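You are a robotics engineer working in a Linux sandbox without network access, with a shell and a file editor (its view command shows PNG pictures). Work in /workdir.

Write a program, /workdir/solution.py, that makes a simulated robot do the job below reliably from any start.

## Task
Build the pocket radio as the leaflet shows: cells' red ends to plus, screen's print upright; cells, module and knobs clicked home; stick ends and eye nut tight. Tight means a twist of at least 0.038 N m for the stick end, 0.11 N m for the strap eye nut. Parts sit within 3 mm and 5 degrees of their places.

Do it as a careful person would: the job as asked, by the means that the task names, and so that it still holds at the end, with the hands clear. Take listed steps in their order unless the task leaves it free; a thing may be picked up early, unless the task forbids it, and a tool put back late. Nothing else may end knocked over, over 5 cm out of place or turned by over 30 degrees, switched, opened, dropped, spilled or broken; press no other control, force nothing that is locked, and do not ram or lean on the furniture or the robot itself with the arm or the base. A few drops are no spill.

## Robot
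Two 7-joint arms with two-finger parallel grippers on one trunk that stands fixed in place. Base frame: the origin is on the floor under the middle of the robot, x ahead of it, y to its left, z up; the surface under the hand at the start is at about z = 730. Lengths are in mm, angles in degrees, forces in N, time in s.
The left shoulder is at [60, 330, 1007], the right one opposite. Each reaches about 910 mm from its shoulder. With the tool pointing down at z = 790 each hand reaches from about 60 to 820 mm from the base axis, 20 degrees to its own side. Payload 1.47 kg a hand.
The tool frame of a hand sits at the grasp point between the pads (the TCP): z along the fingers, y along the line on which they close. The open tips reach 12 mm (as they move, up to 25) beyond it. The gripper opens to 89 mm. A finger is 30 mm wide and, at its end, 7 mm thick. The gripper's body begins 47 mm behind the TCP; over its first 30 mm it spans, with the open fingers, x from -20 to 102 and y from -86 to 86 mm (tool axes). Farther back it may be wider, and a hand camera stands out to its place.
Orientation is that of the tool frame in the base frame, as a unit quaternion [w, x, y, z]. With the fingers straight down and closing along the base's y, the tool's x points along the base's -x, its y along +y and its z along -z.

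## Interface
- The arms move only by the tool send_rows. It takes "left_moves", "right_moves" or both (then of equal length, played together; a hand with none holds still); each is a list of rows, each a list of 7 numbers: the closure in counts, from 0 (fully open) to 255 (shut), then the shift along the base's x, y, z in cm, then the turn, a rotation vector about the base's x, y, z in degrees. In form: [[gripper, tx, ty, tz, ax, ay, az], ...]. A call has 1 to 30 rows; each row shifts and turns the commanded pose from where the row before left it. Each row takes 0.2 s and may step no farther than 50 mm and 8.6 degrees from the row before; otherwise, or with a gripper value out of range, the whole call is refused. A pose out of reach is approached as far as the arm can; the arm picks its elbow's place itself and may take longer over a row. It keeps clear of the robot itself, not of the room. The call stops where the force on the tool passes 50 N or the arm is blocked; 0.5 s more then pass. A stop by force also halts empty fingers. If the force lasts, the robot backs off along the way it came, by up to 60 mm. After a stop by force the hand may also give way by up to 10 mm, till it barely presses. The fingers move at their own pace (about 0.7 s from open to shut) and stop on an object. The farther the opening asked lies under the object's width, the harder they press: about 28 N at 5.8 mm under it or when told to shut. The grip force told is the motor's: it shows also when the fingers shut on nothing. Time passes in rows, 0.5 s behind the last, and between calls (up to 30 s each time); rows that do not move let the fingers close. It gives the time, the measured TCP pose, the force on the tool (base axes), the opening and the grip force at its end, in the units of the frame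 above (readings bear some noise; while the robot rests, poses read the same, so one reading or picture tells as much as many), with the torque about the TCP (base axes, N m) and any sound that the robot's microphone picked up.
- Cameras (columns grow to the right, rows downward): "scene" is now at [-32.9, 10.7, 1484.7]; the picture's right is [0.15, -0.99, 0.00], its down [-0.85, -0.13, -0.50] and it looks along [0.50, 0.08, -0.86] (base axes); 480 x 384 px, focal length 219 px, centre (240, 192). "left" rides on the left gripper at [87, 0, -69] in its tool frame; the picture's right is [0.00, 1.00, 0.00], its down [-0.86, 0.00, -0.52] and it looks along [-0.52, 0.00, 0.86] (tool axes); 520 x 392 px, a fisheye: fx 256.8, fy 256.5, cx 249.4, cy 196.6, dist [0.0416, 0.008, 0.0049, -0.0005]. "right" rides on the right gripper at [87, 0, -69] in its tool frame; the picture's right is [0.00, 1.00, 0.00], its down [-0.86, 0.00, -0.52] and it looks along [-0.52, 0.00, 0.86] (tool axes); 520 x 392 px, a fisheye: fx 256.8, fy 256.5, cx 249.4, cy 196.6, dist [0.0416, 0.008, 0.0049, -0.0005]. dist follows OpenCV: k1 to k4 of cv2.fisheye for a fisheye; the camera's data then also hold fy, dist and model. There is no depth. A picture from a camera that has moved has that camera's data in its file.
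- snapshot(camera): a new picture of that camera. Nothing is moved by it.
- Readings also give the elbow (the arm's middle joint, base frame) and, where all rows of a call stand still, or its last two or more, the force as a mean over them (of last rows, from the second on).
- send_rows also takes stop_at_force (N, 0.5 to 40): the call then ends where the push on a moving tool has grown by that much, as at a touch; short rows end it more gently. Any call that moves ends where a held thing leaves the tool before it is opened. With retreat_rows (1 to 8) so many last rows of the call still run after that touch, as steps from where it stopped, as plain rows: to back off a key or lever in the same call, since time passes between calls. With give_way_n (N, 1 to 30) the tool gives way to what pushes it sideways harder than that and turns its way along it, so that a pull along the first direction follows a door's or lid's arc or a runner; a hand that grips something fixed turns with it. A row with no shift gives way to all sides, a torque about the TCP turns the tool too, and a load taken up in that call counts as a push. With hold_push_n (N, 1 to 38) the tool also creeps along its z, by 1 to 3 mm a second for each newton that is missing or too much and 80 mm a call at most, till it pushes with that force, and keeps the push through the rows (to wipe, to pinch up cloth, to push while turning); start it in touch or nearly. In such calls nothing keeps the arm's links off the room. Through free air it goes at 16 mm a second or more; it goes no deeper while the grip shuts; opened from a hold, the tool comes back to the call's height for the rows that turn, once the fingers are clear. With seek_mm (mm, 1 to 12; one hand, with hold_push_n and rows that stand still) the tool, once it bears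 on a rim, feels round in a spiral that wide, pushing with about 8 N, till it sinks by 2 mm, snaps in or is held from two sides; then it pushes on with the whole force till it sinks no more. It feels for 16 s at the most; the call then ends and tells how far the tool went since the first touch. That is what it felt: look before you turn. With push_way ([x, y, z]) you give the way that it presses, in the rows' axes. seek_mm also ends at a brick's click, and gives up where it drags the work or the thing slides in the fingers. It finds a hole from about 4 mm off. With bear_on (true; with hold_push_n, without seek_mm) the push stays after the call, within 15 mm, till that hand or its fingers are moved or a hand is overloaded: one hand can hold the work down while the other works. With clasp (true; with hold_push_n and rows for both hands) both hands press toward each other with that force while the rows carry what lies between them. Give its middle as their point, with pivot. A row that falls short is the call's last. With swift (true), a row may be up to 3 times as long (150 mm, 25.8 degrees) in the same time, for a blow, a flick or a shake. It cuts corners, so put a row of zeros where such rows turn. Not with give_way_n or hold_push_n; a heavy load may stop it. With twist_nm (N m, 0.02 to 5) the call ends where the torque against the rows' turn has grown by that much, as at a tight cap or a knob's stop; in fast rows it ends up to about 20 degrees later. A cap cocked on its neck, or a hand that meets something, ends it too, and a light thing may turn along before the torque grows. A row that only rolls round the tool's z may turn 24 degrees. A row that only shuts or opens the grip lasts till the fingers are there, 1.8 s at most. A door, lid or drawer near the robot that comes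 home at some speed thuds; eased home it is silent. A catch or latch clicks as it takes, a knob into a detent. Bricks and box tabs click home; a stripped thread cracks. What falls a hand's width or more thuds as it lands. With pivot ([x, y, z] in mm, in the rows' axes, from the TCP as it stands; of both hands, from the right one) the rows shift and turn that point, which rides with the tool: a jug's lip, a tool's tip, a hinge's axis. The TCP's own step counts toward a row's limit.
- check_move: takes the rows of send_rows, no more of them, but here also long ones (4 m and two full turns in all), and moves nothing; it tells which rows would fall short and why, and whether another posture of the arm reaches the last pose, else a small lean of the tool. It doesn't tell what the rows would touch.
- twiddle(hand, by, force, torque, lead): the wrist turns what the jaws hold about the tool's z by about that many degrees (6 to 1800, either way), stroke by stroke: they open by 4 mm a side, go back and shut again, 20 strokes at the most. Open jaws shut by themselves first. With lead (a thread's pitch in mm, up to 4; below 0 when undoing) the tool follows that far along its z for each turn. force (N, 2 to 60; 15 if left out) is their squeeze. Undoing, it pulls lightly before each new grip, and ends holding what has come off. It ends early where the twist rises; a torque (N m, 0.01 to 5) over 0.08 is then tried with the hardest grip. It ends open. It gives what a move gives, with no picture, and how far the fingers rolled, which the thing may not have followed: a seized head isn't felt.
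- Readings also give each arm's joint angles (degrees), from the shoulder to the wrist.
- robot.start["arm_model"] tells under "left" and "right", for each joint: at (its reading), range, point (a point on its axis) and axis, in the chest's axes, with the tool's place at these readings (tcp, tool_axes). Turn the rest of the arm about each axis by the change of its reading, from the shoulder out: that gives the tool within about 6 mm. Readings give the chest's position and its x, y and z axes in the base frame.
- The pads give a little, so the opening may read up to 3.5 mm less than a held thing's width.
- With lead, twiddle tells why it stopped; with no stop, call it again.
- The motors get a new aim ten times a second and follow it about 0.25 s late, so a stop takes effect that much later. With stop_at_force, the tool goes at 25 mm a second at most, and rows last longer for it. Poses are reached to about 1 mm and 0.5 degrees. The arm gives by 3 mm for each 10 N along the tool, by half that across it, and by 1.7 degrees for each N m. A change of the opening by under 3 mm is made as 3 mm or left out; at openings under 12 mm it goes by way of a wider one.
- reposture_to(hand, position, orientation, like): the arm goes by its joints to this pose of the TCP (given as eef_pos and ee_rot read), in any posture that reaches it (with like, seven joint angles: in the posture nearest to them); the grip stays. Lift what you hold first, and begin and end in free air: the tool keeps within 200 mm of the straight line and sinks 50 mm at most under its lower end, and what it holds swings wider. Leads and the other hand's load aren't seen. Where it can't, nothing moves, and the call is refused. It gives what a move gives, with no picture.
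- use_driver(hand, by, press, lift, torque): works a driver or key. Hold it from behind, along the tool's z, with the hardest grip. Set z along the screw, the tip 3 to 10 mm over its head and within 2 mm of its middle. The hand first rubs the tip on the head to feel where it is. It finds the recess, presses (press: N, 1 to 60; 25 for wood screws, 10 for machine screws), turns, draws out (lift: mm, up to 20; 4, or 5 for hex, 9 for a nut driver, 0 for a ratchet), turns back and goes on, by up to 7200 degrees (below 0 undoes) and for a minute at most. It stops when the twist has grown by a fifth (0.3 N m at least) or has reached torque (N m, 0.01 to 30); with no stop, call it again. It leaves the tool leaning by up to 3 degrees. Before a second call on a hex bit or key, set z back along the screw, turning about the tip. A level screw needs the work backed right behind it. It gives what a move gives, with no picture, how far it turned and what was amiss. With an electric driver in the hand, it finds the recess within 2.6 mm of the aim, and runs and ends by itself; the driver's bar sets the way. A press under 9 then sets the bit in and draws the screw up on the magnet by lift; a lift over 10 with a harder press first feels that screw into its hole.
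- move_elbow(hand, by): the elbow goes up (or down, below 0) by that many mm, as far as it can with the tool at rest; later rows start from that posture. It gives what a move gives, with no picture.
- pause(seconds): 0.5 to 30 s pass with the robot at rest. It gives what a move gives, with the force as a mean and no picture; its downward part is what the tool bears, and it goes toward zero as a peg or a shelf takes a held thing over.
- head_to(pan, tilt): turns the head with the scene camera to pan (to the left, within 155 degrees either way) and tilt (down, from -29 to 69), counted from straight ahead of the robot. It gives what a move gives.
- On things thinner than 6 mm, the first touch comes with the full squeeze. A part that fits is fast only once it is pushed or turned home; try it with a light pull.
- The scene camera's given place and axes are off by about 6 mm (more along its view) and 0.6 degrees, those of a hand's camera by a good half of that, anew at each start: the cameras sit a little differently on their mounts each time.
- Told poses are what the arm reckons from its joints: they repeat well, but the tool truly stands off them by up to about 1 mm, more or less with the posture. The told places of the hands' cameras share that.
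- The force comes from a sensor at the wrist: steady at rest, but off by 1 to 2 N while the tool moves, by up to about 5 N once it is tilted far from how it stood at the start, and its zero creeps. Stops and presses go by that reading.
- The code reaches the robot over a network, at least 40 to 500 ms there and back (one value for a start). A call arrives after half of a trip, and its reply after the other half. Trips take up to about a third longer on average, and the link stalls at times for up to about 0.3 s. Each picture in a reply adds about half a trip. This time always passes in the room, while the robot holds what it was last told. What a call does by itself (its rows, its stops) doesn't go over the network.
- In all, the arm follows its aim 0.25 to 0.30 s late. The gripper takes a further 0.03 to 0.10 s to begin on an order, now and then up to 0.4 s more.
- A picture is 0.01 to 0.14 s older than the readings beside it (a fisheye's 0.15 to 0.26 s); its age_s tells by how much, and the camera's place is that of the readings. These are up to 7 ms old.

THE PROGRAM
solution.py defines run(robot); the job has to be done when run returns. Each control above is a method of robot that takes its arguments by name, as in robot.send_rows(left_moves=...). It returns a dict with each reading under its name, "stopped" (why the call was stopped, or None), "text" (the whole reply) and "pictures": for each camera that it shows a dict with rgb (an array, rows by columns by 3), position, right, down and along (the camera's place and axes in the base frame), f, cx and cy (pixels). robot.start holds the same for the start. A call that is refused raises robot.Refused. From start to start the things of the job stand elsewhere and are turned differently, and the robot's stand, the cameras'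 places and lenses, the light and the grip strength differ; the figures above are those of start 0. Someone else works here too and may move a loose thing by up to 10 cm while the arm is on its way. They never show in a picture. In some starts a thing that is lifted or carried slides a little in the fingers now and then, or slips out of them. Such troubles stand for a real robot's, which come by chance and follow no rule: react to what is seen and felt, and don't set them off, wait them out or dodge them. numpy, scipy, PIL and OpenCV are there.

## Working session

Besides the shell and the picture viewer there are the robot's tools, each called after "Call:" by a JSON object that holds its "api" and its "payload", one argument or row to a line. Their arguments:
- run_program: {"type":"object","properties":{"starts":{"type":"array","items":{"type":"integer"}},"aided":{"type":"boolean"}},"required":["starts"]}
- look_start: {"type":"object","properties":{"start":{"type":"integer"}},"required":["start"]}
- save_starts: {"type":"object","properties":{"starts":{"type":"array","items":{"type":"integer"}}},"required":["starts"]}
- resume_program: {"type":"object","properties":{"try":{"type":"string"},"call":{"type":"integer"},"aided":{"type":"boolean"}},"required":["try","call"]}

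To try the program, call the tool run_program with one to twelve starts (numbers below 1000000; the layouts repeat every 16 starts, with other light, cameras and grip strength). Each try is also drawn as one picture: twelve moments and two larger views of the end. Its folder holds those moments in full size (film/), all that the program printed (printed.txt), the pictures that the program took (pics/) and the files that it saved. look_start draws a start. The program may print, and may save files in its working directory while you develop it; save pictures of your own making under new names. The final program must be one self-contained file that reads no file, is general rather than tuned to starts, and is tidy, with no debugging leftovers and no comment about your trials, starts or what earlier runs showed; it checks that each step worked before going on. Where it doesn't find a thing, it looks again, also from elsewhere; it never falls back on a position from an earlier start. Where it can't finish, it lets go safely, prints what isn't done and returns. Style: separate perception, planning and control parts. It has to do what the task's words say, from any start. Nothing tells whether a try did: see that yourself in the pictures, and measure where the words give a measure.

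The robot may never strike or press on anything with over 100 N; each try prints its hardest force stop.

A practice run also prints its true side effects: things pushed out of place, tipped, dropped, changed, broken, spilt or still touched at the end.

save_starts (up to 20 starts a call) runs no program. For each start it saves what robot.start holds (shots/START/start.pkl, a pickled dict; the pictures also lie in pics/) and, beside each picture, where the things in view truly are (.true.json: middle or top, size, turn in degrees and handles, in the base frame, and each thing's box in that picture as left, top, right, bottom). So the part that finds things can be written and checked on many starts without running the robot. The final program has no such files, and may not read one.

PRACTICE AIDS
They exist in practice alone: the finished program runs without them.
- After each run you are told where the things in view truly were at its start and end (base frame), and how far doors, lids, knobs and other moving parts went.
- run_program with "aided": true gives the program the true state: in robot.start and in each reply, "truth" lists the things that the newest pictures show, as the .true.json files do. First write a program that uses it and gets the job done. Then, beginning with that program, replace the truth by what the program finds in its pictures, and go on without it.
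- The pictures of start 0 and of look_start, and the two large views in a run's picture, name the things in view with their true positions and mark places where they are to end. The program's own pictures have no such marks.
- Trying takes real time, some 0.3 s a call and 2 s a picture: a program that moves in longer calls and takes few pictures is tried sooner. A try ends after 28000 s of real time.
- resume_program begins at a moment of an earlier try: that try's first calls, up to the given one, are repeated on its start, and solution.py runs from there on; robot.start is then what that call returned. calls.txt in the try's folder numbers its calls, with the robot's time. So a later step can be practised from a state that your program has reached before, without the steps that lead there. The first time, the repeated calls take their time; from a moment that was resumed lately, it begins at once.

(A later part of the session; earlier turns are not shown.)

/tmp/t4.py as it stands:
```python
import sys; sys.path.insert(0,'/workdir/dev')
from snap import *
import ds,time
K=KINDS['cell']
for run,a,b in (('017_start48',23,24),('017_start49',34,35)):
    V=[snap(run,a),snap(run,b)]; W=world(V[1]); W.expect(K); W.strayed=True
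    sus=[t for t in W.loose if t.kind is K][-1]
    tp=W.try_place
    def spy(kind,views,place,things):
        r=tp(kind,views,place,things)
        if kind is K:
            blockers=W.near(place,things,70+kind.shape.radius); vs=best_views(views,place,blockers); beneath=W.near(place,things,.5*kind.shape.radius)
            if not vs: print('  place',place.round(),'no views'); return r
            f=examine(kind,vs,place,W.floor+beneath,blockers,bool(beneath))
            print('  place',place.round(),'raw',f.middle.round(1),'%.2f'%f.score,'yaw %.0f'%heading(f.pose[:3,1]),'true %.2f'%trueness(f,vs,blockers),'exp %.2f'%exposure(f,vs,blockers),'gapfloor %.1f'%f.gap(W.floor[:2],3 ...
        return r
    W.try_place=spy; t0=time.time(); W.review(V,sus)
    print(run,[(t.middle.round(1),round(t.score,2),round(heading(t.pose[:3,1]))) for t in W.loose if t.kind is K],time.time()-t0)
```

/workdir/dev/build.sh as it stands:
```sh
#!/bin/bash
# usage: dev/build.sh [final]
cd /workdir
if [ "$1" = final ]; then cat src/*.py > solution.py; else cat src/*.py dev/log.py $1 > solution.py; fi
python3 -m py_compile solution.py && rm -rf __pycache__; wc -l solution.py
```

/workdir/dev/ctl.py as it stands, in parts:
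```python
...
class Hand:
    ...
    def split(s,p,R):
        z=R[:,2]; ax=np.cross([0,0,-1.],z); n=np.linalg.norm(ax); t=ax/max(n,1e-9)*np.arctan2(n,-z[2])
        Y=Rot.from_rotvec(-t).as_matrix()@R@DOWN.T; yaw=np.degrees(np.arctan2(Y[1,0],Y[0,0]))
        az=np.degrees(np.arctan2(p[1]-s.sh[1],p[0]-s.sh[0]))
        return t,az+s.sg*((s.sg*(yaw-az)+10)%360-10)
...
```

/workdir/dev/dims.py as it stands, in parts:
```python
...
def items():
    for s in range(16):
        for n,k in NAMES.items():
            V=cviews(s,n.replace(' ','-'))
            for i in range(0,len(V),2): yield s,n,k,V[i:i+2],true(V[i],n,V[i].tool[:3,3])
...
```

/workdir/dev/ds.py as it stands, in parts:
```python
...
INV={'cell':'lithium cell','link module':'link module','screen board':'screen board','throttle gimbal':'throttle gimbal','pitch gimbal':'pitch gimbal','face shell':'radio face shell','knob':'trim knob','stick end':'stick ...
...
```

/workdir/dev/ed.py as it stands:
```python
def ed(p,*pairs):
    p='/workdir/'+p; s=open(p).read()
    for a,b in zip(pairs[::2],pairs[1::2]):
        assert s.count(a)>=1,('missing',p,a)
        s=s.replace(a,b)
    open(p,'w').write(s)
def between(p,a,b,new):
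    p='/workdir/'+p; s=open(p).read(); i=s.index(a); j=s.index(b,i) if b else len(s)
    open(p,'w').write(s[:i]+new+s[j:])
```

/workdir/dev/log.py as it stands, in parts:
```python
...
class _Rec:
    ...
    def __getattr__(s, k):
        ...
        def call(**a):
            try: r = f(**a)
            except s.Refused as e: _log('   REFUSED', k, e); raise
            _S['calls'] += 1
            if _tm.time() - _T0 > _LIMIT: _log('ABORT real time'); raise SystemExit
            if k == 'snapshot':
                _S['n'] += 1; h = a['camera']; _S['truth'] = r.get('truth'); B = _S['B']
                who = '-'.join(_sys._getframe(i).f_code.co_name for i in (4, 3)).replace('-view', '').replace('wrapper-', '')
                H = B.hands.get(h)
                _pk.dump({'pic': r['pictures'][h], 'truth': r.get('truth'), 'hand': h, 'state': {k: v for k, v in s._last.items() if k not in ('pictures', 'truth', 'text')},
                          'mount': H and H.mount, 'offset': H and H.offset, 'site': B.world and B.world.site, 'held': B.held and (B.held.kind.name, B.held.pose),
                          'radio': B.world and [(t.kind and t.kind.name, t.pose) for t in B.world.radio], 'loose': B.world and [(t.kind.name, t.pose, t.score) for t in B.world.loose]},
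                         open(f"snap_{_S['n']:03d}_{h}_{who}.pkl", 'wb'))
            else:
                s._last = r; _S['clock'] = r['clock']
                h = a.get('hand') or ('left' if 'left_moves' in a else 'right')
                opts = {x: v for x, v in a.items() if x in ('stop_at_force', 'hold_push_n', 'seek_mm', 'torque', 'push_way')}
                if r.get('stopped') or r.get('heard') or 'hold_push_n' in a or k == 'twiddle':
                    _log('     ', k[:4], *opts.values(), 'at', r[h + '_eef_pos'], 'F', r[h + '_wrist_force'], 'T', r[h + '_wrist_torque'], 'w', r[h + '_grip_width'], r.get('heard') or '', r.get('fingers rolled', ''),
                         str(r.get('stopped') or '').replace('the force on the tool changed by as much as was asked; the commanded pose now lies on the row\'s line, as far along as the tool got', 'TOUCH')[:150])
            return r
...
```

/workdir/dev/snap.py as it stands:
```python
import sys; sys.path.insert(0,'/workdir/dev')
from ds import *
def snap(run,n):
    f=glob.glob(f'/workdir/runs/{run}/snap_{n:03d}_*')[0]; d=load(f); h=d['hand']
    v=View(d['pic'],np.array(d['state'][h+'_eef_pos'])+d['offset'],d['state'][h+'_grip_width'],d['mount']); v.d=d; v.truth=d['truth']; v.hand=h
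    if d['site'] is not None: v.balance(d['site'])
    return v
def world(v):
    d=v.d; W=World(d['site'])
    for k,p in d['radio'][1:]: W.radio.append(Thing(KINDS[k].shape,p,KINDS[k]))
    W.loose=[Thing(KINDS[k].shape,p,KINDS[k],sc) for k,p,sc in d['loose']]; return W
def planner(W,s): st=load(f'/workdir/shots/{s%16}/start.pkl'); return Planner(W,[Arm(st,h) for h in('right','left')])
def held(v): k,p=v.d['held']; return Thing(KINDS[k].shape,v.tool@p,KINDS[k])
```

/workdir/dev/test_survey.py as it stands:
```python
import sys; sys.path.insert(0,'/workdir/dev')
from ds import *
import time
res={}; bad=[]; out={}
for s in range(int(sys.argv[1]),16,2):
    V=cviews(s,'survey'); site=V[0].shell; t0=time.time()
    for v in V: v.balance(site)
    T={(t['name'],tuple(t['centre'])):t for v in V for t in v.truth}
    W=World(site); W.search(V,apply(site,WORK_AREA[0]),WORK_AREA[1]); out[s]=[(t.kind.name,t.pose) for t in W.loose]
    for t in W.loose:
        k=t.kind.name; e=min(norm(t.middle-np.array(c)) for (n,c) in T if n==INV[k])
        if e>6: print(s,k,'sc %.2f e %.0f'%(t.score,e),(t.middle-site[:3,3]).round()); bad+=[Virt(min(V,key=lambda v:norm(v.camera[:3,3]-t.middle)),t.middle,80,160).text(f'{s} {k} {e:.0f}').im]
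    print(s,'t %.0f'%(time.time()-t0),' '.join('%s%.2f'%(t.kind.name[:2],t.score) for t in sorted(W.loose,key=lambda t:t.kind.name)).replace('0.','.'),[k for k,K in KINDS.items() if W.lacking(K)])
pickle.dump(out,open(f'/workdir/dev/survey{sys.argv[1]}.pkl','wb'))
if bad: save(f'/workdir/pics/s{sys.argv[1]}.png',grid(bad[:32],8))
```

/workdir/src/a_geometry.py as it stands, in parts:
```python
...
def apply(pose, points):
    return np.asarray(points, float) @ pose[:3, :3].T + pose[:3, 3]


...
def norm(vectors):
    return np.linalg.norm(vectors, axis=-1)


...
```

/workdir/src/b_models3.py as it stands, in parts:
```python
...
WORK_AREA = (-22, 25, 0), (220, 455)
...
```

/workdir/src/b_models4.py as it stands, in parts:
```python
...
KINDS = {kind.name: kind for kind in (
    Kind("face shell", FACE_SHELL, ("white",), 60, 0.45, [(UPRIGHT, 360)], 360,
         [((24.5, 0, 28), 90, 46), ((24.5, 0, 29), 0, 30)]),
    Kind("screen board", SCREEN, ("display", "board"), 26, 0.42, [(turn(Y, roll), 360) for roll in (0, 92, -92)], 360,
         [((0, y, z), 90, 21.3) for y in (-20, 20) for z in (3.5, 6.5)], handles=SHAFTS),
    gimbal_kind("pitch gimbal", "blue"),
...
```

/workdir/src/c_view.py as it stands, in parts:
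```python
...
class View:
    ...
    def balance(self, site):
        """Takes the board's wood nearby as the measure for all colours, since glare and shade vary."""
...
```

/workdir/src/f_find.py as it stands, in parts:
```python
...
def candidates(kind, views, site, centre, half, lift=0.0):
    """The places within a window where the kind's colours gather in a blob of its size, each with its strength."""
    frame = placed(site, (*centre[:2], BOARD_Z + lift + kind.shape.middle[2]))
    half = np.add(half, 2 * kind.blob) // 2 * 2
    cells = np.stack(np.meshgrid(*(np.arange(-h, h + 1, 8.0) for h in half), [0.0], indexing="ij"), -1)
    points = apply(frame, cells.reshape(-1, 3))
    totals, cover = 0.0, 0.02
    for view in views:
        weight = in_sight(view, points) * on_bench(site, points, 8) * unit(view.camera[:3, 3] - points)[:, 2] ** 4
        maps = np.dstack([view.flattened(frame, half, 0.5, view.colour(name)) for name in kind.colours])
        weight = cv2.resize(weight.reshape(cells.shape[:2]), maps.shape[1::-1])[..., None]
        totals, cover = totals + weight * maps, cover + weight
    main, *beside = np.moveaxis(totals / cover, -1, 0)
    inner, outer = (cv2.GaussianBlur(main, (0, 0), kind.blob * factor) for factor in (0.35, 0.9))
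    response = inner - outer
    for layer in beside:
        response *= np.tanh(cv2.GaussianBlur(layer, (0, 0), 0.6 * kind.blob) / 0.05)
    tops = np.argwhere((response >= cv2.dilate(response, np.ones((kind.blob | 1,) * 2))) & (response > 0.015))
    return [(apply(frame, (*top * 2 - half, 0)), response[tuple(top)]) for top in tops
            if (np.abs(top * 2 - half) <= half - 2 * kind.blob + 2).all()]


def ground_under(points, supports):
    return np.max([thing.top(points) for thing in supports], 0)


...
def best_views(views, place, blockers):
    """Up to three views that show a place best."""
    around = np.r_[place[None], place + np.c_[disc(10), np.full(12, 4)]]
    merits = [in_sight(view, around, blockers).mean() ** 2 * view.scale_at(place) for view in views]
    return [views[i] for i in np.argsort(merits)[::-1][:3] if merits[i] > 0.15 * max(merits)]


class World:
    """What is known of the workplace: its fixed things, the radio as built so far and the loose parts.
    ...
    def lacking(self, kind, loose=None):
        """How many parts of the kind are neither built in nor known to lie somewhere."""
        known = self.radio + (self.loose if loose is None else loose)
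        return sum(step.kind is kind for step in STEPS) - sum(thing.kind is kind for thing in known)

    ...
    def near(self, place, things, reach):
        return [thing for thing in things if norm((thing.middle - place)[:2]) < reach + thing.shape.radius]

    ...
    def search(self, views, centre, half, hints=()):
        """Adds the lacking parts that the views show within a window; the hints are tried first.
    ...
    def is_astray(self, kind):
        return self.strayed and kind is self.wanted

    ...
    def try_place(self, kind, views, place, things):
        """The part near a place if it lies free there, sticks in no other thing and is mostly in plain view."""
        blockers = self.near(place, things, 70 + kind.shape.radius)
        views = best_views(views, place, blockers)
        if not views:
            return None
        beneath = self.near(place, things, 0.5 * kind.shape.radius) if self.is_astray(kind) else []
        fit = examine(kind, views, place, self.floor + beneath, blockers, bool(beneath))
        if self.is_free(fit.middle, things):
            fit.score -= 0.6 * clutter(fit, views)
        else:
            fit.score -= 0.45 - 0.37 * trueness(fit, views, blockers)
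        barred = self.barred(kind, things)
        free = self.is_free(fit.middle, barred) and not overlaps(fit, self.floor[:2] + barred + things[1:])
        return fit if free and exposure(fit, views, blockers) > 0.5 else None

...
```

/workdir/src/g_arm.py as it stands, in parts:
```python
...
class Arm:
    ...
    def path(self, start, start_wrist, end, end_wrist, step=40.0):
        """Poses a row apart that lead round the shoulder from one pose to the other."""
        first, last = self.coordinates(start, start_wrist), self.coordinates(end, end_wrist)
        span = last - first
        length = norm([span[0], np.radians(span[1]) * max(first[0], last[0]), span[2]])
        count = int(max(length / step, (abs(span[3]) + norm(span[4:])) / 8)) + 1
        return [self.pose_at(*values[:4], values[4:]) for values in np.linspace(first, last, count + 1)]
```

```bash
cd /workdir && export OMP_NUM_THREADS=1 && cat > /tmp/e2.py <<'EOF'
import sys; sys.path.insert(0,'/workdir/dev')
from ed import *
ed('src/f_find.py','BOARD_Z + lift + kind.shape.middle[2]))','BOARD_Z + lift + np.ptp(kind.shape.corners[:, 2]) / 2))',
'''        views = best_views(views, place, blockers)
        if not views:
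            return None
        beneath = self.near(place, things, 0.5 * kind.shape.radius) if self.is_astray(kind) else []
''','''        beneath = self.near(place, things, 0.5 * kind.shape.radius) if self.is_astray(kind) else []
        height = ground_under(place[None], self.floor + beneath)[0] + 5
        views = best_views(views, np.maximum(place, (-np.inf, -np.inf, height)), blockers)
        if not views:
            return None
''')
EOF
python3 /tmp/e2.py; sed -i "s/vs=best_views(views,place,blockers)/vs=views/" /tmp/t4.py; python3 /tmp/t4.py; (python3 dev/test_survey.py 0 > /tmp/p0.txt 2>&1 & python3 dev/test_survey.py 1 > /tmp/p1.txt 2>&1; wait; cat /tmp/p0.txt /tmp/p1.txt | cut -c1-200)
```

```text
  place [424.  98. 758.] raw [415.9  81.  740.3] 0.33 yaw -179 true 0.00 exp 0.03 gapfloor -12.2 -> None
  place [424.  48. 750.] raw [417.4  52.2 753.2] 0.93 yaw -36 true 0.86 exp 0.96 gapfloor 3.0 -> 0.8
017_start48 [(array([417.4,  52.2, 753.2]), np.float64(0.8), -36), (array([270.5, 263.5, 750.1]), np.float64(0.79), -21)] 5.970509052276611
  place [430. 223. 750.] raw [405.2 217.1 750.1] 0.94 yaw -19 true 0.97 exp 1.00 gapfloor -0.0 -> 0.89
017_start49 [(array([405.2, 217.1, 750.1]), np.float64(0.89), -19)] 3.274188280105591
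0 t 8 ce.88 ce.80 ey.68 fa.90 kn.89 kn.88 li.73 pi.82 sc.74 st.67 th.80 ['stick end']
2 t 9 ce.87 ce.86 ey.55 fa.92 kn.92 kn.91 li.78 pi.88 sc.83 st.70 st.65 th.71 []
4 t 7 ce.90 ce.84 ey.64 fa.94 kn.92 kn.92 li.81 pi.88 sc.63 st.76 st.75 th.79 []
6 t 7 ce.87 ce.84 fa.87 kn.90 kn.85 li.85 pi.76 sc.83 st.69 st.64 th.74 ['eye nut']
8 t 8 ce.87 ce.86 fa.89 kn.88 kn.86 li.76 pi.84 sc.78 st.72 st.57 th.69 ['eye nut']
10 t 9 ce.89 ce.88 fa.92 kn.91 kn.87 li.74 pi.85 sc.82 st.80 st.74 th.76 ['eye nut']
12 t 8 ce.89 ce.83 ey.68 fa.94 kn.91 kn.84 li.84 pi.87 sc.78 st.78 st.71 th.82 []
14 knob sc 0.55 e 186 [ 21. 130.   8.]
14 t 12 ce.85 ce.82 fa.80 kn.55 kn.53 li.71 pi.74 sc.67 st.63 th.66 ['eye nut', 'stick end']
1 t 8 ce.85 ce.82 ey.63 fa.89 kn.91 kn.90 li.79 pi.86 sc.81 st.76 st.56 th.82 []
3 t 7 ce.83 ce.75 ey.70 fa.92 kn.91 kn.89 li.75 pi.85 sc.79 st.76 st.65 th.79 []
5 t 8 ce.87 ce.85 fa.87 kn.72 kn.67 li.74 pi.83 sc.81 st.70 st.64 th.74 ['eye nut']
7 t 10 ce.89 ce.87 ey.58 fa.91 kn.90 kn.88 li.80 pi.85 sc.75 st.77 st.63 th.77 []
9 t 9 ce.73 ce.72 ey.57 fa.83 kn.73 kn.70 li.71 pi.68 sc.74 st.61 st.59 th.64 []
11 t 8 ce.86 ce.85 ey.71 fa.90 kn.88 kn.73 li.78 pi.82 sc.76 st.77 st.75 th.80 []
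13 t 10 ce.91 ce.85 ey.59 fa.83 kn.91 kn.87 li.83 pi.84 sc.70 st.74 st.70 th.83 []
15 t 8 ce.84 ce.79 fa.86 kn.85 kn.82 li.78 pi.83 sc.60 st.66 st.65 th.83 ['eye nut']
```

```bash
cd /workdir && export OMP_NUM_THREADS=1 && head -30 dev/ds.py | grep -n "src" ; cat dev/test_survey.py | head -30
```

```text
3:src=''.join(open(f).read() for f in sorted(glob.glob('/workdir/src/*.py')))
4:exec(compile(src,'src','exec'),globals())
import sys; sys.path.insert(0,'/workdir/dev')
from ds import *
import time
res={}; bad=[]; out={}
for s in range(int(sys.argv[1]),16,2):
    V=cviews(s,'survey'); site=V[0].shell; t0=time.time()
    for v in V: v.balance(site)
    T={(t['name'],tuple(t['centre'])):t for v in V for t in v.truth}
    W=World(site); W.search(V,apply(site,WORK_AREA[0]),WORK_AREA[1]); out[s]=[(t.kind.name,t.pose) for t in W.loose]
    for t in W.loose:
        k=t.kind.name; e=min(norm(t.middle-np.array(c)) for (n,c) in T if n==INV[k])
        if e>6: print(s,k,'sc %.2f e %.0f'%(t.score,e),(t.middle-site[:3,3]).round()); bad+=[Virt(min(V,key=lambda v:norm(v.camera[:3,3]-t.middle)),t.middle,80,160).text(f'{s} {k} {e:.0f}').im]
    print(s,'t %.0f'%(time.time()-t0),' '.join('%s%.2f'%(t.kind.name[:2],t.score) for t in sorted(W.loose,key=lambda t:t.kind.name)).replace('0.','.'),[k for k,K in KINDS.items() if W.lacking(K)])
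pickle.dump(out,open(f'/workdir/dev/survey{sys.argv[1]}.pkl','wb'))
if bad: save(f'/workdir/pics/s{sys.argv[1]}.png',grid(bad[:32],8))
```

```bash
cd /workdir && export OMP_NUM_THREADS=1 && sed -i "s#glob.glob('/workdir/src/\*.py')#glob.glob(__import__('os').environ.get('SRC','/workdir/src')+'/*.py')#" dev/ds.py && cat > dev/test_survey2.py <<'EOF'
import sys; sys.path.insert(0,'/workdir/dev')
from snap import *
import time,re
for run in sorted(glob.glob('/workdir/runs/01[56]_start*')):
    run=run.split('/')[-1]
    ns=[int(re.search(r'snap_(\d+)',f).group(1)) for f in sorted(glob.glob(f'/workdir/runs/{run}/snap_0[012]*overview*'))][:8]
    V=[snap(run,n) for n in ns]; site=V[-1].d['site']; t0=time.time()
    for v in V: v.balance(site); v.likeness={}
    T={(t['name'],tuple(t['centre'])):t for v in V for t in v.truth}
    W=World(site); W.search(V,apply(site,WORK_AREA[0]),WORK_AREA[1])
    bad=[(t.kind.name,round(t.score,2)) for t in W.loose if min([norm(t.middle-np.array(c)) for (n,c) in T if n==INV[t.kind.name]]+[99])>6]
    print(run,len(V),'t %.0f'%(time.time()-t0),'lack',[k for k,K in KINDS.items() if W.lacking(K)],'bad',bad)
EOF
(SRC=/tmp/src_017 python3 dev/test_survey2.py > /tmp/p0.txt 2>&1 & python3 dev/test_survey2.py > /tmp/p1.txt 2>&1; wait; paste /tmp/p0.txt /tmp/p1.txt | cut -c1-220)
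```

```text
Traceback (most recent call last):	Traceback (most recent call last):
  File "/workdir/dev/test_survey2.py", line 7, in <module>	  File "/workdir/dev/test_survey2.py", line 7, in <module>
    V=[snap(run,n) for n in ns]; site=V[-1].d['site']; t0=time.time()	    V=[snap(run,n) for n in ns]; site=V[-1].d['site']; t0=time.time()
IndexError: list index out of range	IndexError: list index out of range
```

```bash
cd /workdir && export OMP_NUM_THREADS=1 && ls runs/016_start37 | head -24 | tr '\n' ' '; ls runs | tr '\n' ' ' | tail -c 600; du -sh runs; df -h /workdir | tail -1; sed -i "s/01\[56\]_start/01[67]_start/" dev/test_survey2.py; (SRC=/tmp/src_017 python3 dev/test_survey2.py > /tmp/p0.txt 2>&1 & python3 dev/test_survey2.py > /tmp/p1.txt 2>&1; wait; paste /tmp/p0.txt /tmp/p1.txt | cut -c1-220)
```

```text
calls.txt film film.png log.txt pics printed.txt snap_001_scene_start-spot_shell.pkl snap_002_right_fit_camera.pkl snap_003_right_fit_camera.pkl snap_004_right_fit_camera.pkl snap_005_right_fit_camera.pkl snap_006_right_fit_camera.pkl snap_007_right_view.pkl snap_008_right_view.pkl snap_009_right_view.pkl snap_010_right_view.pkl snap_011_left_fit_camera.pkl snap_012_left_fit_camera.pkl snap_013_left_fit_camera.pkl snap_014_left_fit_camera.pkl snap_015_left_fit_camera.pkl snap_016_left_view.pkl snap_017_left_view.pkl snap_018_left_view.pkl 002_start1 003_start0 004_start0 005_start0 006_start0 007_start0 008_start0 009_start0 010_start11 010_start15 010_start3 010_start6 010_start8 011_start16 011_start17 011_start18 011_start20 011_start21 011_start23 011_start25 011_start26 011_start28 011_start29 011_start30 012_start32 012_start34 012_start38 013_start38 014_start38 015_start32 015_start33 015_start34 015_start35 015_start36 015_start37 015_start38 015_start39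 016_start36 016_start37 016_start40 016_start41 016_start42 016_start43 016_start44 016_start45 016_start46 016_start47 017_start48 017_start49 3.7G	runs
/dev/vda        252G  5.1G   77G   7% /
Traceback (most recent call last):	Traceback (most recent call last):
  File "/workdir/dev/test_survey2.py", line 7, in <module>	  File "/workdir/dev/test_survey2.py", line 7, in <module>
    V=[snap(run,n) for n in ns]; site=V[-1].d['site']; t0=time.time()	    V=[snap(run,n) for n in ns]; site=V[-1].d['site']; t0=time.time()
IndexError: list index out of range	IndexError: list index out of range
```

```bash
cd /workdir && export OMP_NUM_THREADS=1 && sed -i "s/\*overview\*/*view*/" dev/test_survey2.py; (SRC=/tmp/src_017 python3 dev/test_survey2.py > /tmp/p0.txt 2>&1 & python3 dev/test_survey2.py > /tmp/p1.txt 2>&1; wait; paste /tmp/p0.txt /tmp/p1.txt | cut -c1-220)
```

```text
016_start36 8 t 12 lack [] bad []	016_start36 8 t 12 lack [] bad []
016_start37 8 t 9 lack [] bad []	016_start37 8 t 10 lack [] bad []
016_start40 8 t 8 lack [] bad []	016_start40 8 t 8 lack [] bad []
016_start41 8 t 8 lack [] bad []	016_start41 8 t 8 lack [] bad []
016_start42 8 t 11 lack [] bad []	016_start42 8 t 12 lack [] bad []
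016_start43 8 t 8 lack [] bad []	016_start43 8 t 8 lack [] bad []
016_start44 8 t 8 lack [] bad []	016_start44 8 t 9 lack [] bad []
016_start45 8 t 9 lack [] bad []	016_start45 8 t 10 lack [] bad []
016_start46 8 t 9 lack [] bad []	016_start46 8 t 10 lack [] bad []
016_start47 8 t 9 lack [] bad []	016_start47 8 t 10 lack [] bad []
017_start48 8 t 9 lack [] bad []	017_start48 8 t 10 lack [] bad []
017_start49 8 t 9 lack [] bad []	017_start49 8 t 8 lack [] bad []
```

```bash
cd /workdir && grep -h END runs/016_*/log.txt | tr '\n' ';'; sed -i "s/if _tm.time() - _T0 > _LIMIT:/if _tm.process_time() > 1500 or _S['calls'] > 2000:/; /^_T0 = /d" dev/log.py && dev/build.sh
```

```text
866 #450 LEFT STICK END p86 stick end [368.6  87.7 747.3] y-171 t90 sc0.60 | err [0.6 0.7 0.3] y100.0 t90;903 #471 LEFT STICK END p89 stick end [400.   81.5 749.7] y3 t0 sc0.53 | err [ 1.   0.5 -0.3] y80.0 t0;1080 #518 RIGHT STICK END p97 stick end [353.9 342.7 739.3] y53 t68 sc0.63 | err [ 3.9 -3.3  3.3] y-43.0 t90;1108 #533 RIGHT STICK END p101 stick end [351.5 345.3 737.8] y-143 t100 sc0.63 | err [ 1.5 -0.7  1.8] y-43.0 t90;1131 #548 RIGHT STICK END p105 stick end [350.2 345.6 736.2] y-132 t90 sc0.64 | err [ 0.2 -0.4  0.2] y-43.0 t90;1177 #577 RIGHT STICK END p110 stick end [503.1 306.9 747.2] y-149 t90 sc0.74 | err [ 0.1 -0.1  0.2] y-60.0 t90;1213 #598 RIGHT STICK END p113 stick end [489.  306.7 749.8] y-3 t0 sc0.58 | err [ 1.  -0.3 -0.2] y-71.0 t0;1374 #631 END cpu 61;754 #442 END cpu 94;898 #574 END cpu 164;1706 #983 END cpu 274;799 #459 LEFT STICK END p86 stick end [381.9 204.8 747.3] y-99 t90 sc0.78 | err [0.9 0.8 0.3] y-13.0 t90;833 #482 LEFT STICK END p89 stick end [400.2 161.7 749.7] y-2 t0 sc0.54 | err [ 1.2 -0.3 -0.3] y51.0 t0;991 #523 RIGHT STICK END p97 stick end [394.3 369.9 747.2]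 y-90 t90 sc0.71 | err [ 1.3 -0.1  0.2] y1.0 t90;1021 #542 RIGHT STICK END p100 stick end [490.  356.7 749.7] y2 t0 sc0.54 | err [ 1.  -0.3 -0.3] y84.0 t0;1171 #578 END cpu 54;889 #495 LEFT STICK END p97 stick end [461.2 101.3 747.3] y84 t90 sc0.77 | err [ 0.2 -0.7  0.3] y175.0 t90;927 #516 LEFT STICK END p100 stick end [466.7 120.6 749.7] y-4 t0 sc0.53 | err [-0.3 -1.4 -0.3] y27.0 t0;1089 #556 RIGHT STICK END p106 stick end [403.9 141.6 747.3] y77 t90 sc0.77 | err [-0.1 -0.4  0.3] y168.0 t90;1129 #581 RIGHT STICK END p109 stick end [405.2 143.4 747.2] y78 t90 sc0.81 | err [ 0.2 -0.6  0.2] y167.0 t90;1170 #606 RIGHT STICK END p112 stick end [452.3 210.4 749.7] y-2 t0 sc0.53 | err [ 0.3 -1.6 -0.3] y40.0 t0;1320 #641 END cpu 68;947 #517 LEFT STICK END p97 stick end [ 392.7 -134.2  747.2] y-112 t90 sc0.68 | err [-0.3 -0.2  0.2] y-23.0 t90;986 #538 LEFT STICK END p100 stick end [ 398.8 -131.3  749.7] y3 t0 sc0.55 | err [ 0.8 -0.3 -0.3] y-66.0 t0;1162 #580 RIGHT STICK END p107 stick end [ 413.3 -218.7  747.2] y34 t90 sc0.61 | err [-0.7  0.3  0.2] y-57.0 t90;1200 #603 RIGHT STICK END p110 stick end [ 414.8 -221.1  749.7] y-4 t0 sc0.56 | err [ 0.8 -0.1 -0.3] y-62.0 t0;1366 #639 END cpu 67;1397 #770 LEFT STICK END p184 stick end [469.1 213.2 747.2] y115 t90 sc0.70 | err [0.1 0.2 0.2] y27.0 t90;1440 #794 LEFT STICK END p187 stick end [587.8 150.4 749.7] y-4 t0 sc0.61 | err [ 0.8 -0.6 -0.3] y102.0 t0;1625 #836 RIGHT STICK END p193 stick end [595.8 216.5 747.2] y107 t90 sc0.72 | err [-0.2 -0.5  0.2] y19.0 t90;1671 #861 RIGHT STICK END p196 stick end [498.5  45.2 749.7] y3 t0 sc0.53 | err [ 0.5 -0.8 -0.3] y84.0 t0;1826 #896 END cpu 178;903 #493 LEFT STICK END p94 stick end [548.9 113.4 747.2] y-58 t90 sc0.70 | err [-0.1  0.4  0.2] y33.0 t90;941 #518 LEFT STICK END p98 stick end [419.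  207.1 736.2] y128 t90 sc0.61 | err [-1.   0.1  0.2] y42.0 t90;980 #539 LEFT STICK END p101 stick end [498.6  60.  749.8] y1 t0 sc0.62 | err [-0.4  0.  -0.2] y180.0 t0;1156 #589 RIGHT STICK END p109 stick end [588.6 120.6 747.2] y-62 t90 sc0.67 | err [-0.4  0.6  0.2] y30.0 t90;1206 #621 RIGHT STICK END p114 stick end [512.2  29.6 747.2] y-61 t90 sc0.64 | err [-0.8  0.6  0.2] y30.0 t90;1247 #645 RIGHT STICK END p117 stick end [498.4  75.2 749.7] y-0 t0 sc0.53 | err [ 0.4  0.2 -0.3] y45.0 t0;1403 #681 END cpu 67;883 #483 LEFT STICK END p88 stick end [488.9 102.  747.3] y14 t90 sc0.61 | err [-0.1 -0.   0.3] y103.0 t90;920 #505 LEFT STICK END p91 stick end [488.   95.6 749.7] y3 t0 sc0.58 | err [ 0.  -0.4 -0.3] y48.0 t0;1114 #550 RIGHT STICK END p99 stick end [546.1  23.9 747.2] y-69 t90 sc0.68 | err [ 0.1 -0.1  0.2] y-158.0 t90;1156 #576 RIGHT STICK END p104 stick end [517.5  20.3 747.3] y-90 t90 sc0.68 | err [-0.5  0.3  0.3] y180.0 t90;1194 #598 RIGHT STICK END p107 stick end [517.5  20.6 749.7] y-1 t0 sc0.48 | err [-0.5  0.6 -0.3] y63.0 t0;1354 #630 END cpu 58;2066 solution.py
```

Call:
{"api": "run_program", "payload": {
  "starts": [50,51,52,53,54,55,56,57,58,59],
  "aided": false
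}}

```text
start 50: the program ran to its end; ended at 1398 s after 648 calls; force stops 0; side effects: none; picture: runs/018_start50/film.png
truly, at the start (base frame, mm): screen board middle [359.0, -299.0, 754.0], turned -118.0 degrees; throttle gimbal middle [540.0, -373.0, 754.0], turned -2.0 degrees; pitch gimbal middle [526.0, -192.0, 765.0], turned -56.0 degrees; radio face shell middle [451.0, 272.0, 760.0], turned -117.0 degrees; lithium cell middle [267.0, 86.0, 750.0], turned 149.0 degrees; lithium cell middle [293.0, 216.0, 750.0], turned 78.0 degrees; link module middle [288.0, -181.0, 754.0], turned 29.0 degrees; stick end middle [398.0, 85.0, 747.0], turned 99.0 degrees; trim knob middle [367.0, 110.0, 747.0], turned -165.0 degrees; stick end middle [408.0, -133.0, 747.0], turned 31.0 degrees; trim knob middle [329.0, 57.0, 747.0], turned 65.0 degrees; strap eye nut middle [440.0, -264.0, 749.0], turned -145.0 degrees; radio back shell middle [443.0, -25.0, 768.0], turned -90.0 degrees; radio building board middle [408.0, -25.0, 739.0], turned -90.0 degrees; scrap tray middle [638.0, 290.0, 742.0], turned -90.0 degrees; radio leaflet middle [709.0, -117.0, 863.0], turned -83.0 degrees
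truly, at the end (base frame, mm): screen board middle [431.0, -24.0, 772.0], turned -91.0 degrees; throttle gimbal middle [472.0, 19.0, 768.0], turned 1.0 degrees; pitch gimbal middle [472.0, -69.0, 768.0], turned -89.0 degrees; radio face shell middle [443.0, -25.0, 768.0], turned -90.0 degrees; stick end middle [472.0, -69.0, 794.0], turned 44.0 degrees; trim knob middle [431.0, -68.0, 783.0], turned -170.0 degrees; stick end middle [472.0, 19.0, 794.0], turned -40.0 degrees; trim knob middle [431.0, 20.0, 783.0], turned 67.0 degrees; strap eye nut middle [452.0, -25.0, 799.0], turned -27.0 degrees
eye nut: the arm fell short.
The radio is built.

start 51: the program ran to its end; ended at 1641 s after 762 calls; force stops 0; side effects: none; picture: runs/018_start51/film.png
truly, at the start (base frame, mm): screen board middle [394.0, -219.0, 754.0], turned 112.0 degrees; throttle gimbal middle [485.0, -369.0, 761.0], turned -31.0 degrees; pitch gimbal middle [548.0, -219.0, 765.0], turned 139.0 degrees; radio face shell middle [513.0, 190.0, 760.0], turned -90.0 degrees; lithium cell middle [259.0, 353.0, 739.0], turned -156.0 degrees; lithium cell middle [413.0, 320.0, 739.0], turned -23.0 degrees; link module middle [559.0, -313.0, 754.0], turned -71.0 degrees; stick end middle [403.0, 215.0, 747.0], turned 7.0 degrees; trim knob middle [402.0, -111.0, 747.0], turned -169.0 degrees; stick end middle [326.0, -214.0, 747.0], turned -61.0 degrees; trim knob middle [315.0, 123.0, 747.0], turned -49.0 degrees; strap eye nut middle [484.0, 322.0, 738.0], turned 70.0 degrees; radio back shell middle [493.0, -25.0, 768.0], turned -90.0 degrees; radio building board middle [458.0, -25.0, 739.0], turned -90.0 degrees; radio leaflet middle [775.0, -102.0, 863.0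], turned -88.0 degrees; scrap tray middle [688.0, 290.0, 742.0], turned -90.0 degrees
truly, at the end (base frame, mm): screen board middle [481.0, -25.0, 772.0], turned -90.0 degrees; throttle gimbal middle [522.0, 19.0, 768.0], turned 0.0 degrees; pitch gimbal middle [522.0, -69.0, 768.0], turned 90.0 degrees; radio face shell middle [493.0, -25.0, 768.0], turned -90.0 degrees; stick end middle [522.0, -69.0, 794.0], turned -22.0 degrees; trim knob middle [480.0, -69.0, 783.0], turned -171.0 degrees; stick end middle [522.0, 19.0, 794.0], turned -51.0 degrees; trim knob middle [481.0, 19.0, 783.0], turned -49.0 degrees; strap eye nut middle [502.0, -25.0, 799.0], turned 139.0 degrees; power plug middle [540.0, 516.0, 736.0], turned -90.0 degrees; video plug middle [582.0, 550.0, 736.0], turned -90.0 degrees
right stick end: the part slipped out of the fingers.
right stick end: the part slipped out of the fingers.
right stick end: the part isn't where it was expected.
The radio is built.

start 52: the program ran to its end; ended at 1783 s after 916 calls; force stops 0; side effects: none; picture: runs/018_start52/film.png
truly, at the start (base frame, mm): screen board middle [622.0, -287.0, 754.0], turned 96.0 degrees; throttle gimbal middle [535.0, -313.0, 761.0], turned -72.0 degrees; pitch gimbal middle [586.0, -130.0, 765.0], turned 89.0 degrees; radio face shell middle [525.0, 251.0, 760.0], turned -35.0 degrees; lithium cell middle [368.0, 197.0, 750.0], turned -174.0 degrees; lithium cell middle [393.0, 39.0, 750.0], turned -143.0 degrees; link module middle [433.0, -22.0, 754.0], turned -118.0 degrees; stick end middle [350.0, 346.0, 736.0], turned -45.0 degrees; trim knob middle [525.0, -83.0, 747.0], turned 162.0 degrees; stick end middle [368.0, 88.0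, 747.0], turned 100.0 degrees; trim knob middle [450.0, -187.0, 747.0], turned -57.0 degrees; strap eye nut middle [373.0, 140.0, 749.0], turned -5.0 degrees; scrap tray middle [738.0, 340.0, 742.0], turned -90.0 degrees; radio back shell middle [543.0, 25.0, 768.0], turned -90.0 degrees; radio building board middle [508.0, 25.0, 739.0], turned -90.0 degrees; radio leaflet middle [834.0, 8.0, 863.0], turned -83.0 degrees
truly, at the end (base frame, mm): screen board middle [531.0, 25.0, 772.0], turned -90.0 degrees; throttle gimbal middle [572.0, 69.0, 768.0], turned -90.0 degrees; pitch gimbal middle [572.0, -19.0, 768.0], turned 90.0 degrees; radio face shell middle [543.0, 25.0, 768.0], turned -90.0 degrees; stick end middle [572.0, -19.0, 794.0], turned -113.0 degrees; trim knob middle [532.0, -19.0, 783.0], turned 155.0 degrees; stick end middle [572.0, 69.0, 794.0], turned 91.0 degrees; trim knob middle [531.0, 69.0, 783.0], turned -31.0 degrees; strap eye nut middle [552.0, 25.0, 799.0], turned 65.0 degrees
face shell: the part didn't go into its seat.
eye nut: the part slipped out of the fingers.
eye nut: the part slipped out of the fingers.
eye nut: the part slipped out of the fingers.
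The radio is built.

start 53: the program ran to its end; ended at 1348 s after 668 calls; force stops 0; side effects: none; picture: runs/018_start53/film.png
truly, at the start (base frame, mm): screen board middle [398.0, -258.0, 754.0], turned 160.0 degrees; throttle gimbal middle [551.0, -293.0, 765.0], turned 105.0 degrees; pitch gimbal middle [579.0, 145.0, 765.0], turned 17.0 degrees; radio face shell middle [527.0, 305.0, 760.0], turned 72.0 degrees; lithium cell middle [321.0, 217.0, 750.0], turned 32.0 degrees; lithium cell middle [321.0, 151.0, 750.0], turned 16.0 degrees; link module middle [442.0, 161.0, 754.0], turned 161.0 degrees; stick end middle [400.0, 233.0, 747.0], turned 43.0 degrees; trim knob middle [477.0, -289.0, 747.0], turned 139.0 degrees; stick end middle [332.0, 0.0, 747.0], turned -58.0 degrees; trim knob middle [332.0, -187.0, 747.0], turned -6.0 degrees; strap eye nut middle [299.0, 303.0, 737.0], turned -167.0 degrees; radio back shell middle [493.0, 25.0, 768.0], turned -90.0 degrees; radio building board middle [458.0, 25.0, 739.0], turned -90.0 degrees; scrap tray middle [688.0, 340.0, 742.0], turned -90.0 degrees
truly, at the end (base frame, mm): screen board middle [481.0, 26.0, 772.0], turned -90.0 degrees; throttle gimbal middle [521.0, 70.0, 768.0], turned 90.0 degrees; pitch gimbal middle [522.0, -18.0, 768.0], turned 0.0 degrees; radio face shell middle [493.0, 26.0, 768.0], turned -90.0 degrees; stick end middle [522.0, -18.0, 794.0], turned -133.0 degrees; trim knob middle [480.0, 70.0, 783.0], turned 167.0 degrees; stick end middle [521.0, 70.0, 794.0], turned -78.0 degrees; trim knob middle [481.0, -18.0, 783.0], turned -7.0 degrees; strap eye nut middle [502.0, 26.0, 799.0], turned 157.0 degrees
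link module: the part is no longer in its place.
eye nut: the arm fell short.
right stick end: the part slipped out of the fingers.
The radio is built.

start 54: the program ran to its end; ended at 1458 s after 698 calls; force stops 0; side effects: none; picture: runs/018_start54/film.png
truly, at the start (base frame, mm): screen board middle [360.0, -271.0, 754.0], turned -87.0 degrees; throttle gimbal middle [581.0, -318.0, 765.0], turned 38.0 degrees; pitch gimbal middle [597.0, -112.0, 765.0], turned -81.0 degrees; radio face shell middle [534.0, 241.0, 760.0], turned 69.0 degrees; lithium cell middle [351.0, 322.0, 739.0], turned -28.0 degrees; lithium cell middle [354.0, 57.0, 750.0], turned -77.0 degrees; link module middle [279.0, -122.0, 747.0], turned 103.0 degrees; stick end middle [448.0, -155.0, 747.0], turned -103.0 degrees; trim knob middle [335.0, 122.0, 747.0], turned 33.0 degrees; stick end middle [466.0, 81.0, 747.0], turned -69.0 degrees; trim knob middle [458.0, -188.0, 747.0], turned 169.0 degrees; strap eye nut middle [443.0, 112.0, 749.0], turned -118.0 degrees; radio back shell middle [493.0, -25.0, 768.0], turned -90.0 degrees; radio building board middle [458.0, -25.0, 739.0], turned -90.0 degrees; scrap tray middle [688.0, 290.0, 742.0], turned -90.0 degrees; power plug middle [540.0, 516.0, 736.0], turned -90.0 degrees
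truly, at the end (base frame, mm): screen board middle [481.0, -25.0, 772.0], turned -90.0 degrees; throttle gimbal middle [522.0, 19.0, 768.0], turned 0.0 degrees; pitch gimbal middle [521.0, -69.0, 768.0], turned 180.0 degrees; radio face shell middle [493.0, -25.0, 768.0], turned -90.0 degrees; stick end middle [521.0, -69.0, 794.0], turned -51.0 degrees; trim knob middle [481.0, 19.0, 783.0], turned 33.0 degrees; stick end middle [522.0, 19.0, 794.0], turned 71.0 degrees; trim knob middle [481.0, -69.0, 783.0], turned 173.0 degrees; strap eye nut middle [502.0, -25.0, 799.0], turned 13.0 degrees
The radio is built.

start 55: the program ran to its end; ended at 1253 s after 601 calls; force stops 0; side effects: none; picture: runs/018_start55/film.png
truly, at the start (base frame, mm): screen board middle [472.0, -250.0, 757.0], turned 75.0 degrees; throttle gimbal middle [600.0, -365.0, 760.0], turned -89.0 degrees; pitch gimbal middle [618.0, -147.0, 765.0], turned 5.0 degrees; radio face shell middle [558.0, 277.0, 760.0], turned 5.0 degrees; lithium cell middle [395.0, 282.0, 750.0], turned 64.0 degrees; lithium cell middle [399.0, 197.0, 750.0], turned -24.0 degrees; link module middle [359.0, 116.0, 754.0], turned -121.0 degrees; stick end middle [501.0, 126.0, 747.0], turned 86.0 degrees; trim knob middle [365.0, -11.0, 747.0], turned -70.0 degrees; stick end middle [476.0, 131.0, 747.0], turned 16.0 degrees; trim knob middle [362.0, -136.0, 747.0], turned 150.0 degrees; strap eye nut middle [359.0, -195.0, 749.0], turned -149.0 degrees; radio building board middle [508.0, -25.0, 739.0], turned -90.0 degrees; radio back shell middle [543.0, -25.0, 768.0], turned -90.0 degrees; radio leaflet middle [801.0, -105.0, 863.0], turned -91.0 degrees
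truly, at the end (base frame, mm): screen board middle [531.0, -24.0, 772.0], turned -90.0 degrees; throttle gimbal middle [572.0, 20.0, 768.0], turned -89.0 degrees; pitch gimbal middle [572.0, -68.0, 768.0], turned 1.0 degrees; radio face shell middle [543.0, -25.0, 768.0], turned -90.0 degrees; stick end middle [572.0, 20.0, 794.0], turned 34.0 degrees; trim knob middle [531.0, 20.0, 783.0], turned -99.0 degrees; stick end middle [572.0, -68.0, 794.0], turned 68.0 degrees; trim knob middle [531.0, -68.0, 783.0], turned 144.0 degrees; strap eye nut middle [552.0, -24.0, 799.0], turned -102.0 degrees
The radio is built.

start 56: the program ran to its end; ended at 1293 s after 616 calls; force stops 0; side effects: none; picture: runs/018_start56/film.png
truly, at the start (base frame, mm): screen board middle [482.0, -230.0, 754.0], turned -70.0 degrees; throttle gimbal middle [679.0, -311.0, 761.0], turned 89.0 degrees; pitch gimbal middle [673.0, -163.0, 765.0], turned -19.0 degrees; radio face shell middle [613.0, 265.0, 760.0], turned 31.0 degrees; lithium cell middle [428.0, 259.0, 750.0], turned -106.0 degrees; lithium cell middle [474.0, 4.0, 750.0], turned -137.0 degrees; link module middle [576.0, -263.0, 754.0], turned 58.0 degrees; stick end middle [414.0, 86.0, 747.0], turned -58.0 degrees; trim knob middle [499.0, -76.0, 747.0], turned -117.0 degrees; stick end middle [451.0, 142.0, 747.0], turned -78.0 degrees; trim knob middle [464.0, 59.0, 747.0], turned -145.0 degrees; strap eye nut middle [545.0, -174.0, 749.0], turned -135.0 degrees; radio building board middle [558.0, 25.0, 739.0], turned -90.0 degrees; radio back shell middle [593.0, 25.0, 768.0], turned -90.0 degrees
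truly, at the end (base frame, mm): screen board middle [581.0, 25.0, 772.0], turned -90.0 degrees; throttle gimbal middle [622.0, 69.0, 768.0], turned 91.0 degrees; pitch gimbal middle [622.0, -19.0, 768.0], turned 1.0 degrees; radio face shell middle [593.0, 25.0, 768.0], turned -90.0 degrees; stick end middle [622.0, 69.0, 794.0], turned 88.0 degrees; trim knob middle [581.0, 69.0, 783.0], turned -119.0 degrees; stick end middle [622.0, -19.0, 794.0], turned 58.0 degrees; trim knob middle [581.0, -19.0, 783.0], turned -172.0 degrees; strap eye nut middle [602.0, 25.0, 799.0], turned 166.0 degrees
eye nut: the part slipped out of the fingers.
The radio is built.

start 57: the program ran to its end; ended at 1321 s after 608 calls; force stops 0; side effects: none; picture: runs/018_start57/film.png
truly, at the start (base frame, mm): screen board middle [563.0, -309.0, 758.0], turned 51.0 degrees; throttle gimbal middle [707.0, -317.0, 765.0], turned 81.0 degrees; pitch gimbal middle [706.0, -247.0, 765.0], turned 26.0 degrees; radio face shell middle [646.0, 299.0, 760.0], turned 110.0 degrees; lithium cell middle [645.0, 77.0, 750.0], turned -179.0 degrees; lithium cell middle [485.0, 288.0, 750.0], turned 46.0 degrees; link module middle [468.0, -211.0, 754.0], turned 116.0 degrees; stick end middle [655.0, -139.0, 747.0], turned 87.0 degrees; trim knob middle [479.0, 140.0, 747.0], turned 65.0 degrees; stick end middle [477.0, 72.0, 747.0], turned -4.0 degrees; trim knob middle [512.0, -215.0, 747.0], turned -23.0 degrees; strap eye nut middle [544.0, -155.0, 749.0], turned -164.0 degrees; radio building board middle [608.0, -25.0, 739.0], turned -90.0 degrees; radio back shell middle [643.0, -25.0, 768.0], turned -90.0 degrees
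truly, at the end (base frame, mm): screen board middle [630.0, -25.0, 772.0], turned -90.0 degrees; throttle gimbal middle [672.0, 19.0, 768.0], turned 90.0 degrees; pitch gimbal middle [672.0, -69.0, 768.0], turned 1.0 degrees; radio face shell middle [643.0, -25.0, 768.0], turned -90.0 degrees; stick end middle [672.0, -69.0, 794.0], turned -48.0 degrees; trim knob middle [630.0, -69.0, 783.0], turned 59.0 degrees; stick end middle [672.0, 19.0, 794.0], turned 53.0 degrees; trim knob middle [630.0, 19.0, 783.0], turned 2.0 degrees; strap eye nut middle [652.0, -25.0, 799.0], turned -44.0 degrees
face shell: the part isn't seen in its place.
The radio is built.

start 58: the program ran to its end; ended at 1497 s after 642 calls; force stops 0; side effects: none; picture: runs/018_start58/film.png
truly, at the start (base frame, mm): screen board middle [481.0, -39.0, 754.0], turned 3.0 degrees; throttle gimbal middle [599.0, -267.0, 760.0], turned 89.0 degrees; pitch gimbal middle [586.0, -123.0, 765.0], turned -105.0 degrees; radio face shell middle [539.0, 261.0, 760.0], turned -80.0 degrees; lithium cell middle [359.0, 144.0, 750.0], turned -20.0 degrees; lithium cell middle [367.0, 309.0, 750.0], turned -4.0 degrees; link module middle [503.0, -231.0, 754.0], turned 2.0 degrees; stick end middle [393.0, 369.0, 747.0], turned 1.0 degrees; trim knob middle [385.0, 236.0, 747.0], turned -28.0 degrees; stick end middle [381.0, 204.0, 747.0], turned -13.0 degrees; trim knob middle [477.0, -163.0, 747.0], turned -110.0 degrees; strap eye nut middle [402.0, -82.0, 749.0], turned -176.0 degrees; radio building board middle [508.0, 75.0, 739.0], turned -90.0 degrees; radio back shell middle [543.0, 75.0, 768.0], turned -90.0 degrees
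truly, at the end (base frame, mm): screen board middle [531.0, 75.0, 772.0], turned -90.0 degrees; throttle gimbal middle [572.0, 119.0, 768.0], turned 91.0 degrees; pitch gimbal middle [572.0, 31.0, 768.0], turned -89.0 degrees; radio face shell middle [542.0, 75.0, 768.0], turned -90.0 degrees; stick end middle [572.0, 31.0, 794.0], turned 52.0 degrees; trim knob middle [531.0, 31.0, 783.0], turned -57.0 degrees; stick end middle [572.0, 119.0, 794.0], turned 60.0 degrees; trim knob middle [530.0, 119.0, 783.0], turned -78.0 degrees; strap eye nut middle [552.0, 75.0, 799.0], turned -86.0 degrees
left cell: the part slipped out of the fingers.
The radio is built.

start 59: the program ran to its end; ended at 1554 s after 781 calls; force stops 0; side effects: none; picture: runs/018_start59/film.png
truly, at the start (base frame, mm): screen board middle [329.0, -252.0, 754.0], turned -104.0 degrees; throttle gimbal middle [399.0, -295.0, 765.0], turned 56.0 degrees; pitch gimbal middle [580.0, 105.0, 765.0], turned -104.0 degrees; radio face shell middle [514.0, 296.0, 760.0], turned -164.0 degrees; lithium cell middle [380.0, 283.0, 750.0], turned -94.0 degrees; lithium cell middle [299.0, 161.0, 748.0], turned -5.0 degrees; link module middle [435.0, -145.0, 754.0], turned -173.0 degrees; stick end middle [461.0, 102.0, 747.0], turned 175.0 degrees; trim knob middle [514.0, 143.0, 747.0], turned -118.0 degrees; stick end middle [404.0, 142.0, 747.0], turned 167.0 degrees; trim knob middle [578.0, -333.0, 747.0], turned -108.0 degrees; strap eye nut middle [283.0, 274.0, 737.0], turned -163.0 degrees; radio back shell middle [493.0, -25.0, 768.0], turned -90.0 degrees; radio building board middle [458.0, -25.0, 739.0], turned -90.0 degrees; radio leaflet middle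 [757.0, -67.0, 863.0], turned -96.0 degrees; scrap tray middle [688.0, 290.0, 742.0], turned -90.0 degrees
truly, at the end (base frame, mm): screen board middle [481.0, -25.0, 772.0], turned -90.0 degrees; throttle gimbal middle [522.0, 20.0, 768.0], turned 1.0 degrees; pitch gimbal middle [522.0, -68.0, 768.0], turned -89.0 degrees; radio face shell middle [493.0, -24.0, 768.0], turned -90.0 degrees; stick end middle [522.0, 20.0, 794.0], turned 36.0 degrees; trim knob middle [481.0, 19.0, 783.0], turned -119.0 degrees; stick end middle [522.0, -68.0, 794.0], turned 105.0 degrees; trim knob middle [481.0, -69.0, 783.0], turned -80.0 degrees; strap eye nut middle [502.0, -24.0, 799.0], turned 47.0 degrees; video plug middle [582.0, 550.0, 736.0], turned -90.0 degrees; video plug middle [666.0, 550.0, 736.0], turned -90.0 degrees
eye nut: the fingers closed to 13.3 mm instead of 26.
eye nut: the arm fell short.
right stick end: the fingers met something beside the part.
right stick end: the part slipped out of the fingers.
right stick end: the fingers closed to 0.0 mm instead of 18.
The radio is built.
```

```bash
cd /workdir; cp -r src /tmp/src_018; for r in runs/018_*; do echo $r $(grep -c " snap " $r/log.txt) $(grep -oE " (crack|thud|click)[a-z]*" $r/log.txt | sort | uniq -c | tr '\n' ' ') $(grep END $r/log.txt | tail -1); done; grep -E "twid" runs/018_start55/log.txt | cut -c1-260
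```

```text
runs/018_start50 5 1398 #648 END cpu 54
runs/018_start51 5 1641 #762 END cpu 78
runs/018_start52 5 1783 #916 END cpu 66
runs/018_start53 5 1348 #668 END cpu 56
runs/018_start54 5 1458 #698 END cpu 62
runs/018_start55 5 1252 #601 END cpu 57
runs/018_start56 5 1293 #616 END cpu 69
runs/018_start57 5 1321 #608 END cpu 58
runs/018_start58 5 1497 #642 END cpu 61
runs/018_start59 5 1554 #781 END cpu 87
561 #344       twid 0.16 at [552.3, -24.9, 819.3] F [0.0, -0.3, 0.2] T [0.06, 0.0, 0.01] w 25.5  540.0 
599 #346       twid 0.16 at [551.5, -24.1, 816.9] F [0.0, -0.5, 0.6] T [0.08, 0.0, 0.01] w 25.8  540.0 
637 #348       twid 0.16 at [552.1, -25.5, 816.3] F [0.2, -0.5, 0.5] T [0.07, 0.04, 0.01] w 25.8  540.0 
674 #350       twid 0.16 at [553.0, -25.0, 814.3] F [0.0, -0.6, 0.7] T [0.1, 0.0, 0.01] w 25.8  540.0 
689 #352       twid 0.16 at [552.4, -25.1, 815.1] F [0.1, -0.7, 0.6] T [0.1, 0.02, 0.02] w 25.1  41.0 the twist at the wrist rose to the torque asked for
944 #515       twid 0.06 at [572.8, 19.7, 817.6] F [0.4, 0.2, -0.3] T [-0.02, 0.07, 0.0] w 19.4  540.0 
982 #517       twid 0.06 at [572.8, 19.3, 816.5] F [0.3, 0.3, -0.4] T [-0.02, 0.05, -0.01] w 19.4  540.0 
1017 #519       twid 0.06 at [573.3, 19.3, 815.3] F [0.6, 0.1, -0.5] T [0.0, 0.1, -0.01] w 19.4  353.0 the twist at the wrist rose to the torque asked for
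1028 #520       twid 0.06 at [573.3, 19.1, 815.3] F [0.4, 0.2, -0.6] T [-0.03, 0.07, -0.01] w 19.4  1.0 the twist at the wrist rose to the torque asked for
1150 #584       twid 0.06 at [572.8, -69.2, 817.2] F [0.3, 0.4, -0.7] T [-0.05, 0.04, -0.01] w 19.4  540.0 
1189 #586       twid 0.06 at [573.5, -69.5, 816.6] F [0.4, 0.3, -0.5] T [-0.03, 0.08, 0.0] w 19.4  540.0 
1224 #588       twid 0.06 at [573.0, -68.5, 815.1] F [0.2, 0.4, -0.7] T [-0.05, 0.05, 0.01] w 19.4  348.0 the twist at the wrist rose to the torque asked for
1236 #590       twid 0.06 at [573.2, -69.6, 816.1] F [0.2, 0.4, -0.7] T [-0.07, 0.03, 0.01] w 19.4  2.0 the twist at the wrist rose to the torque asked for
```

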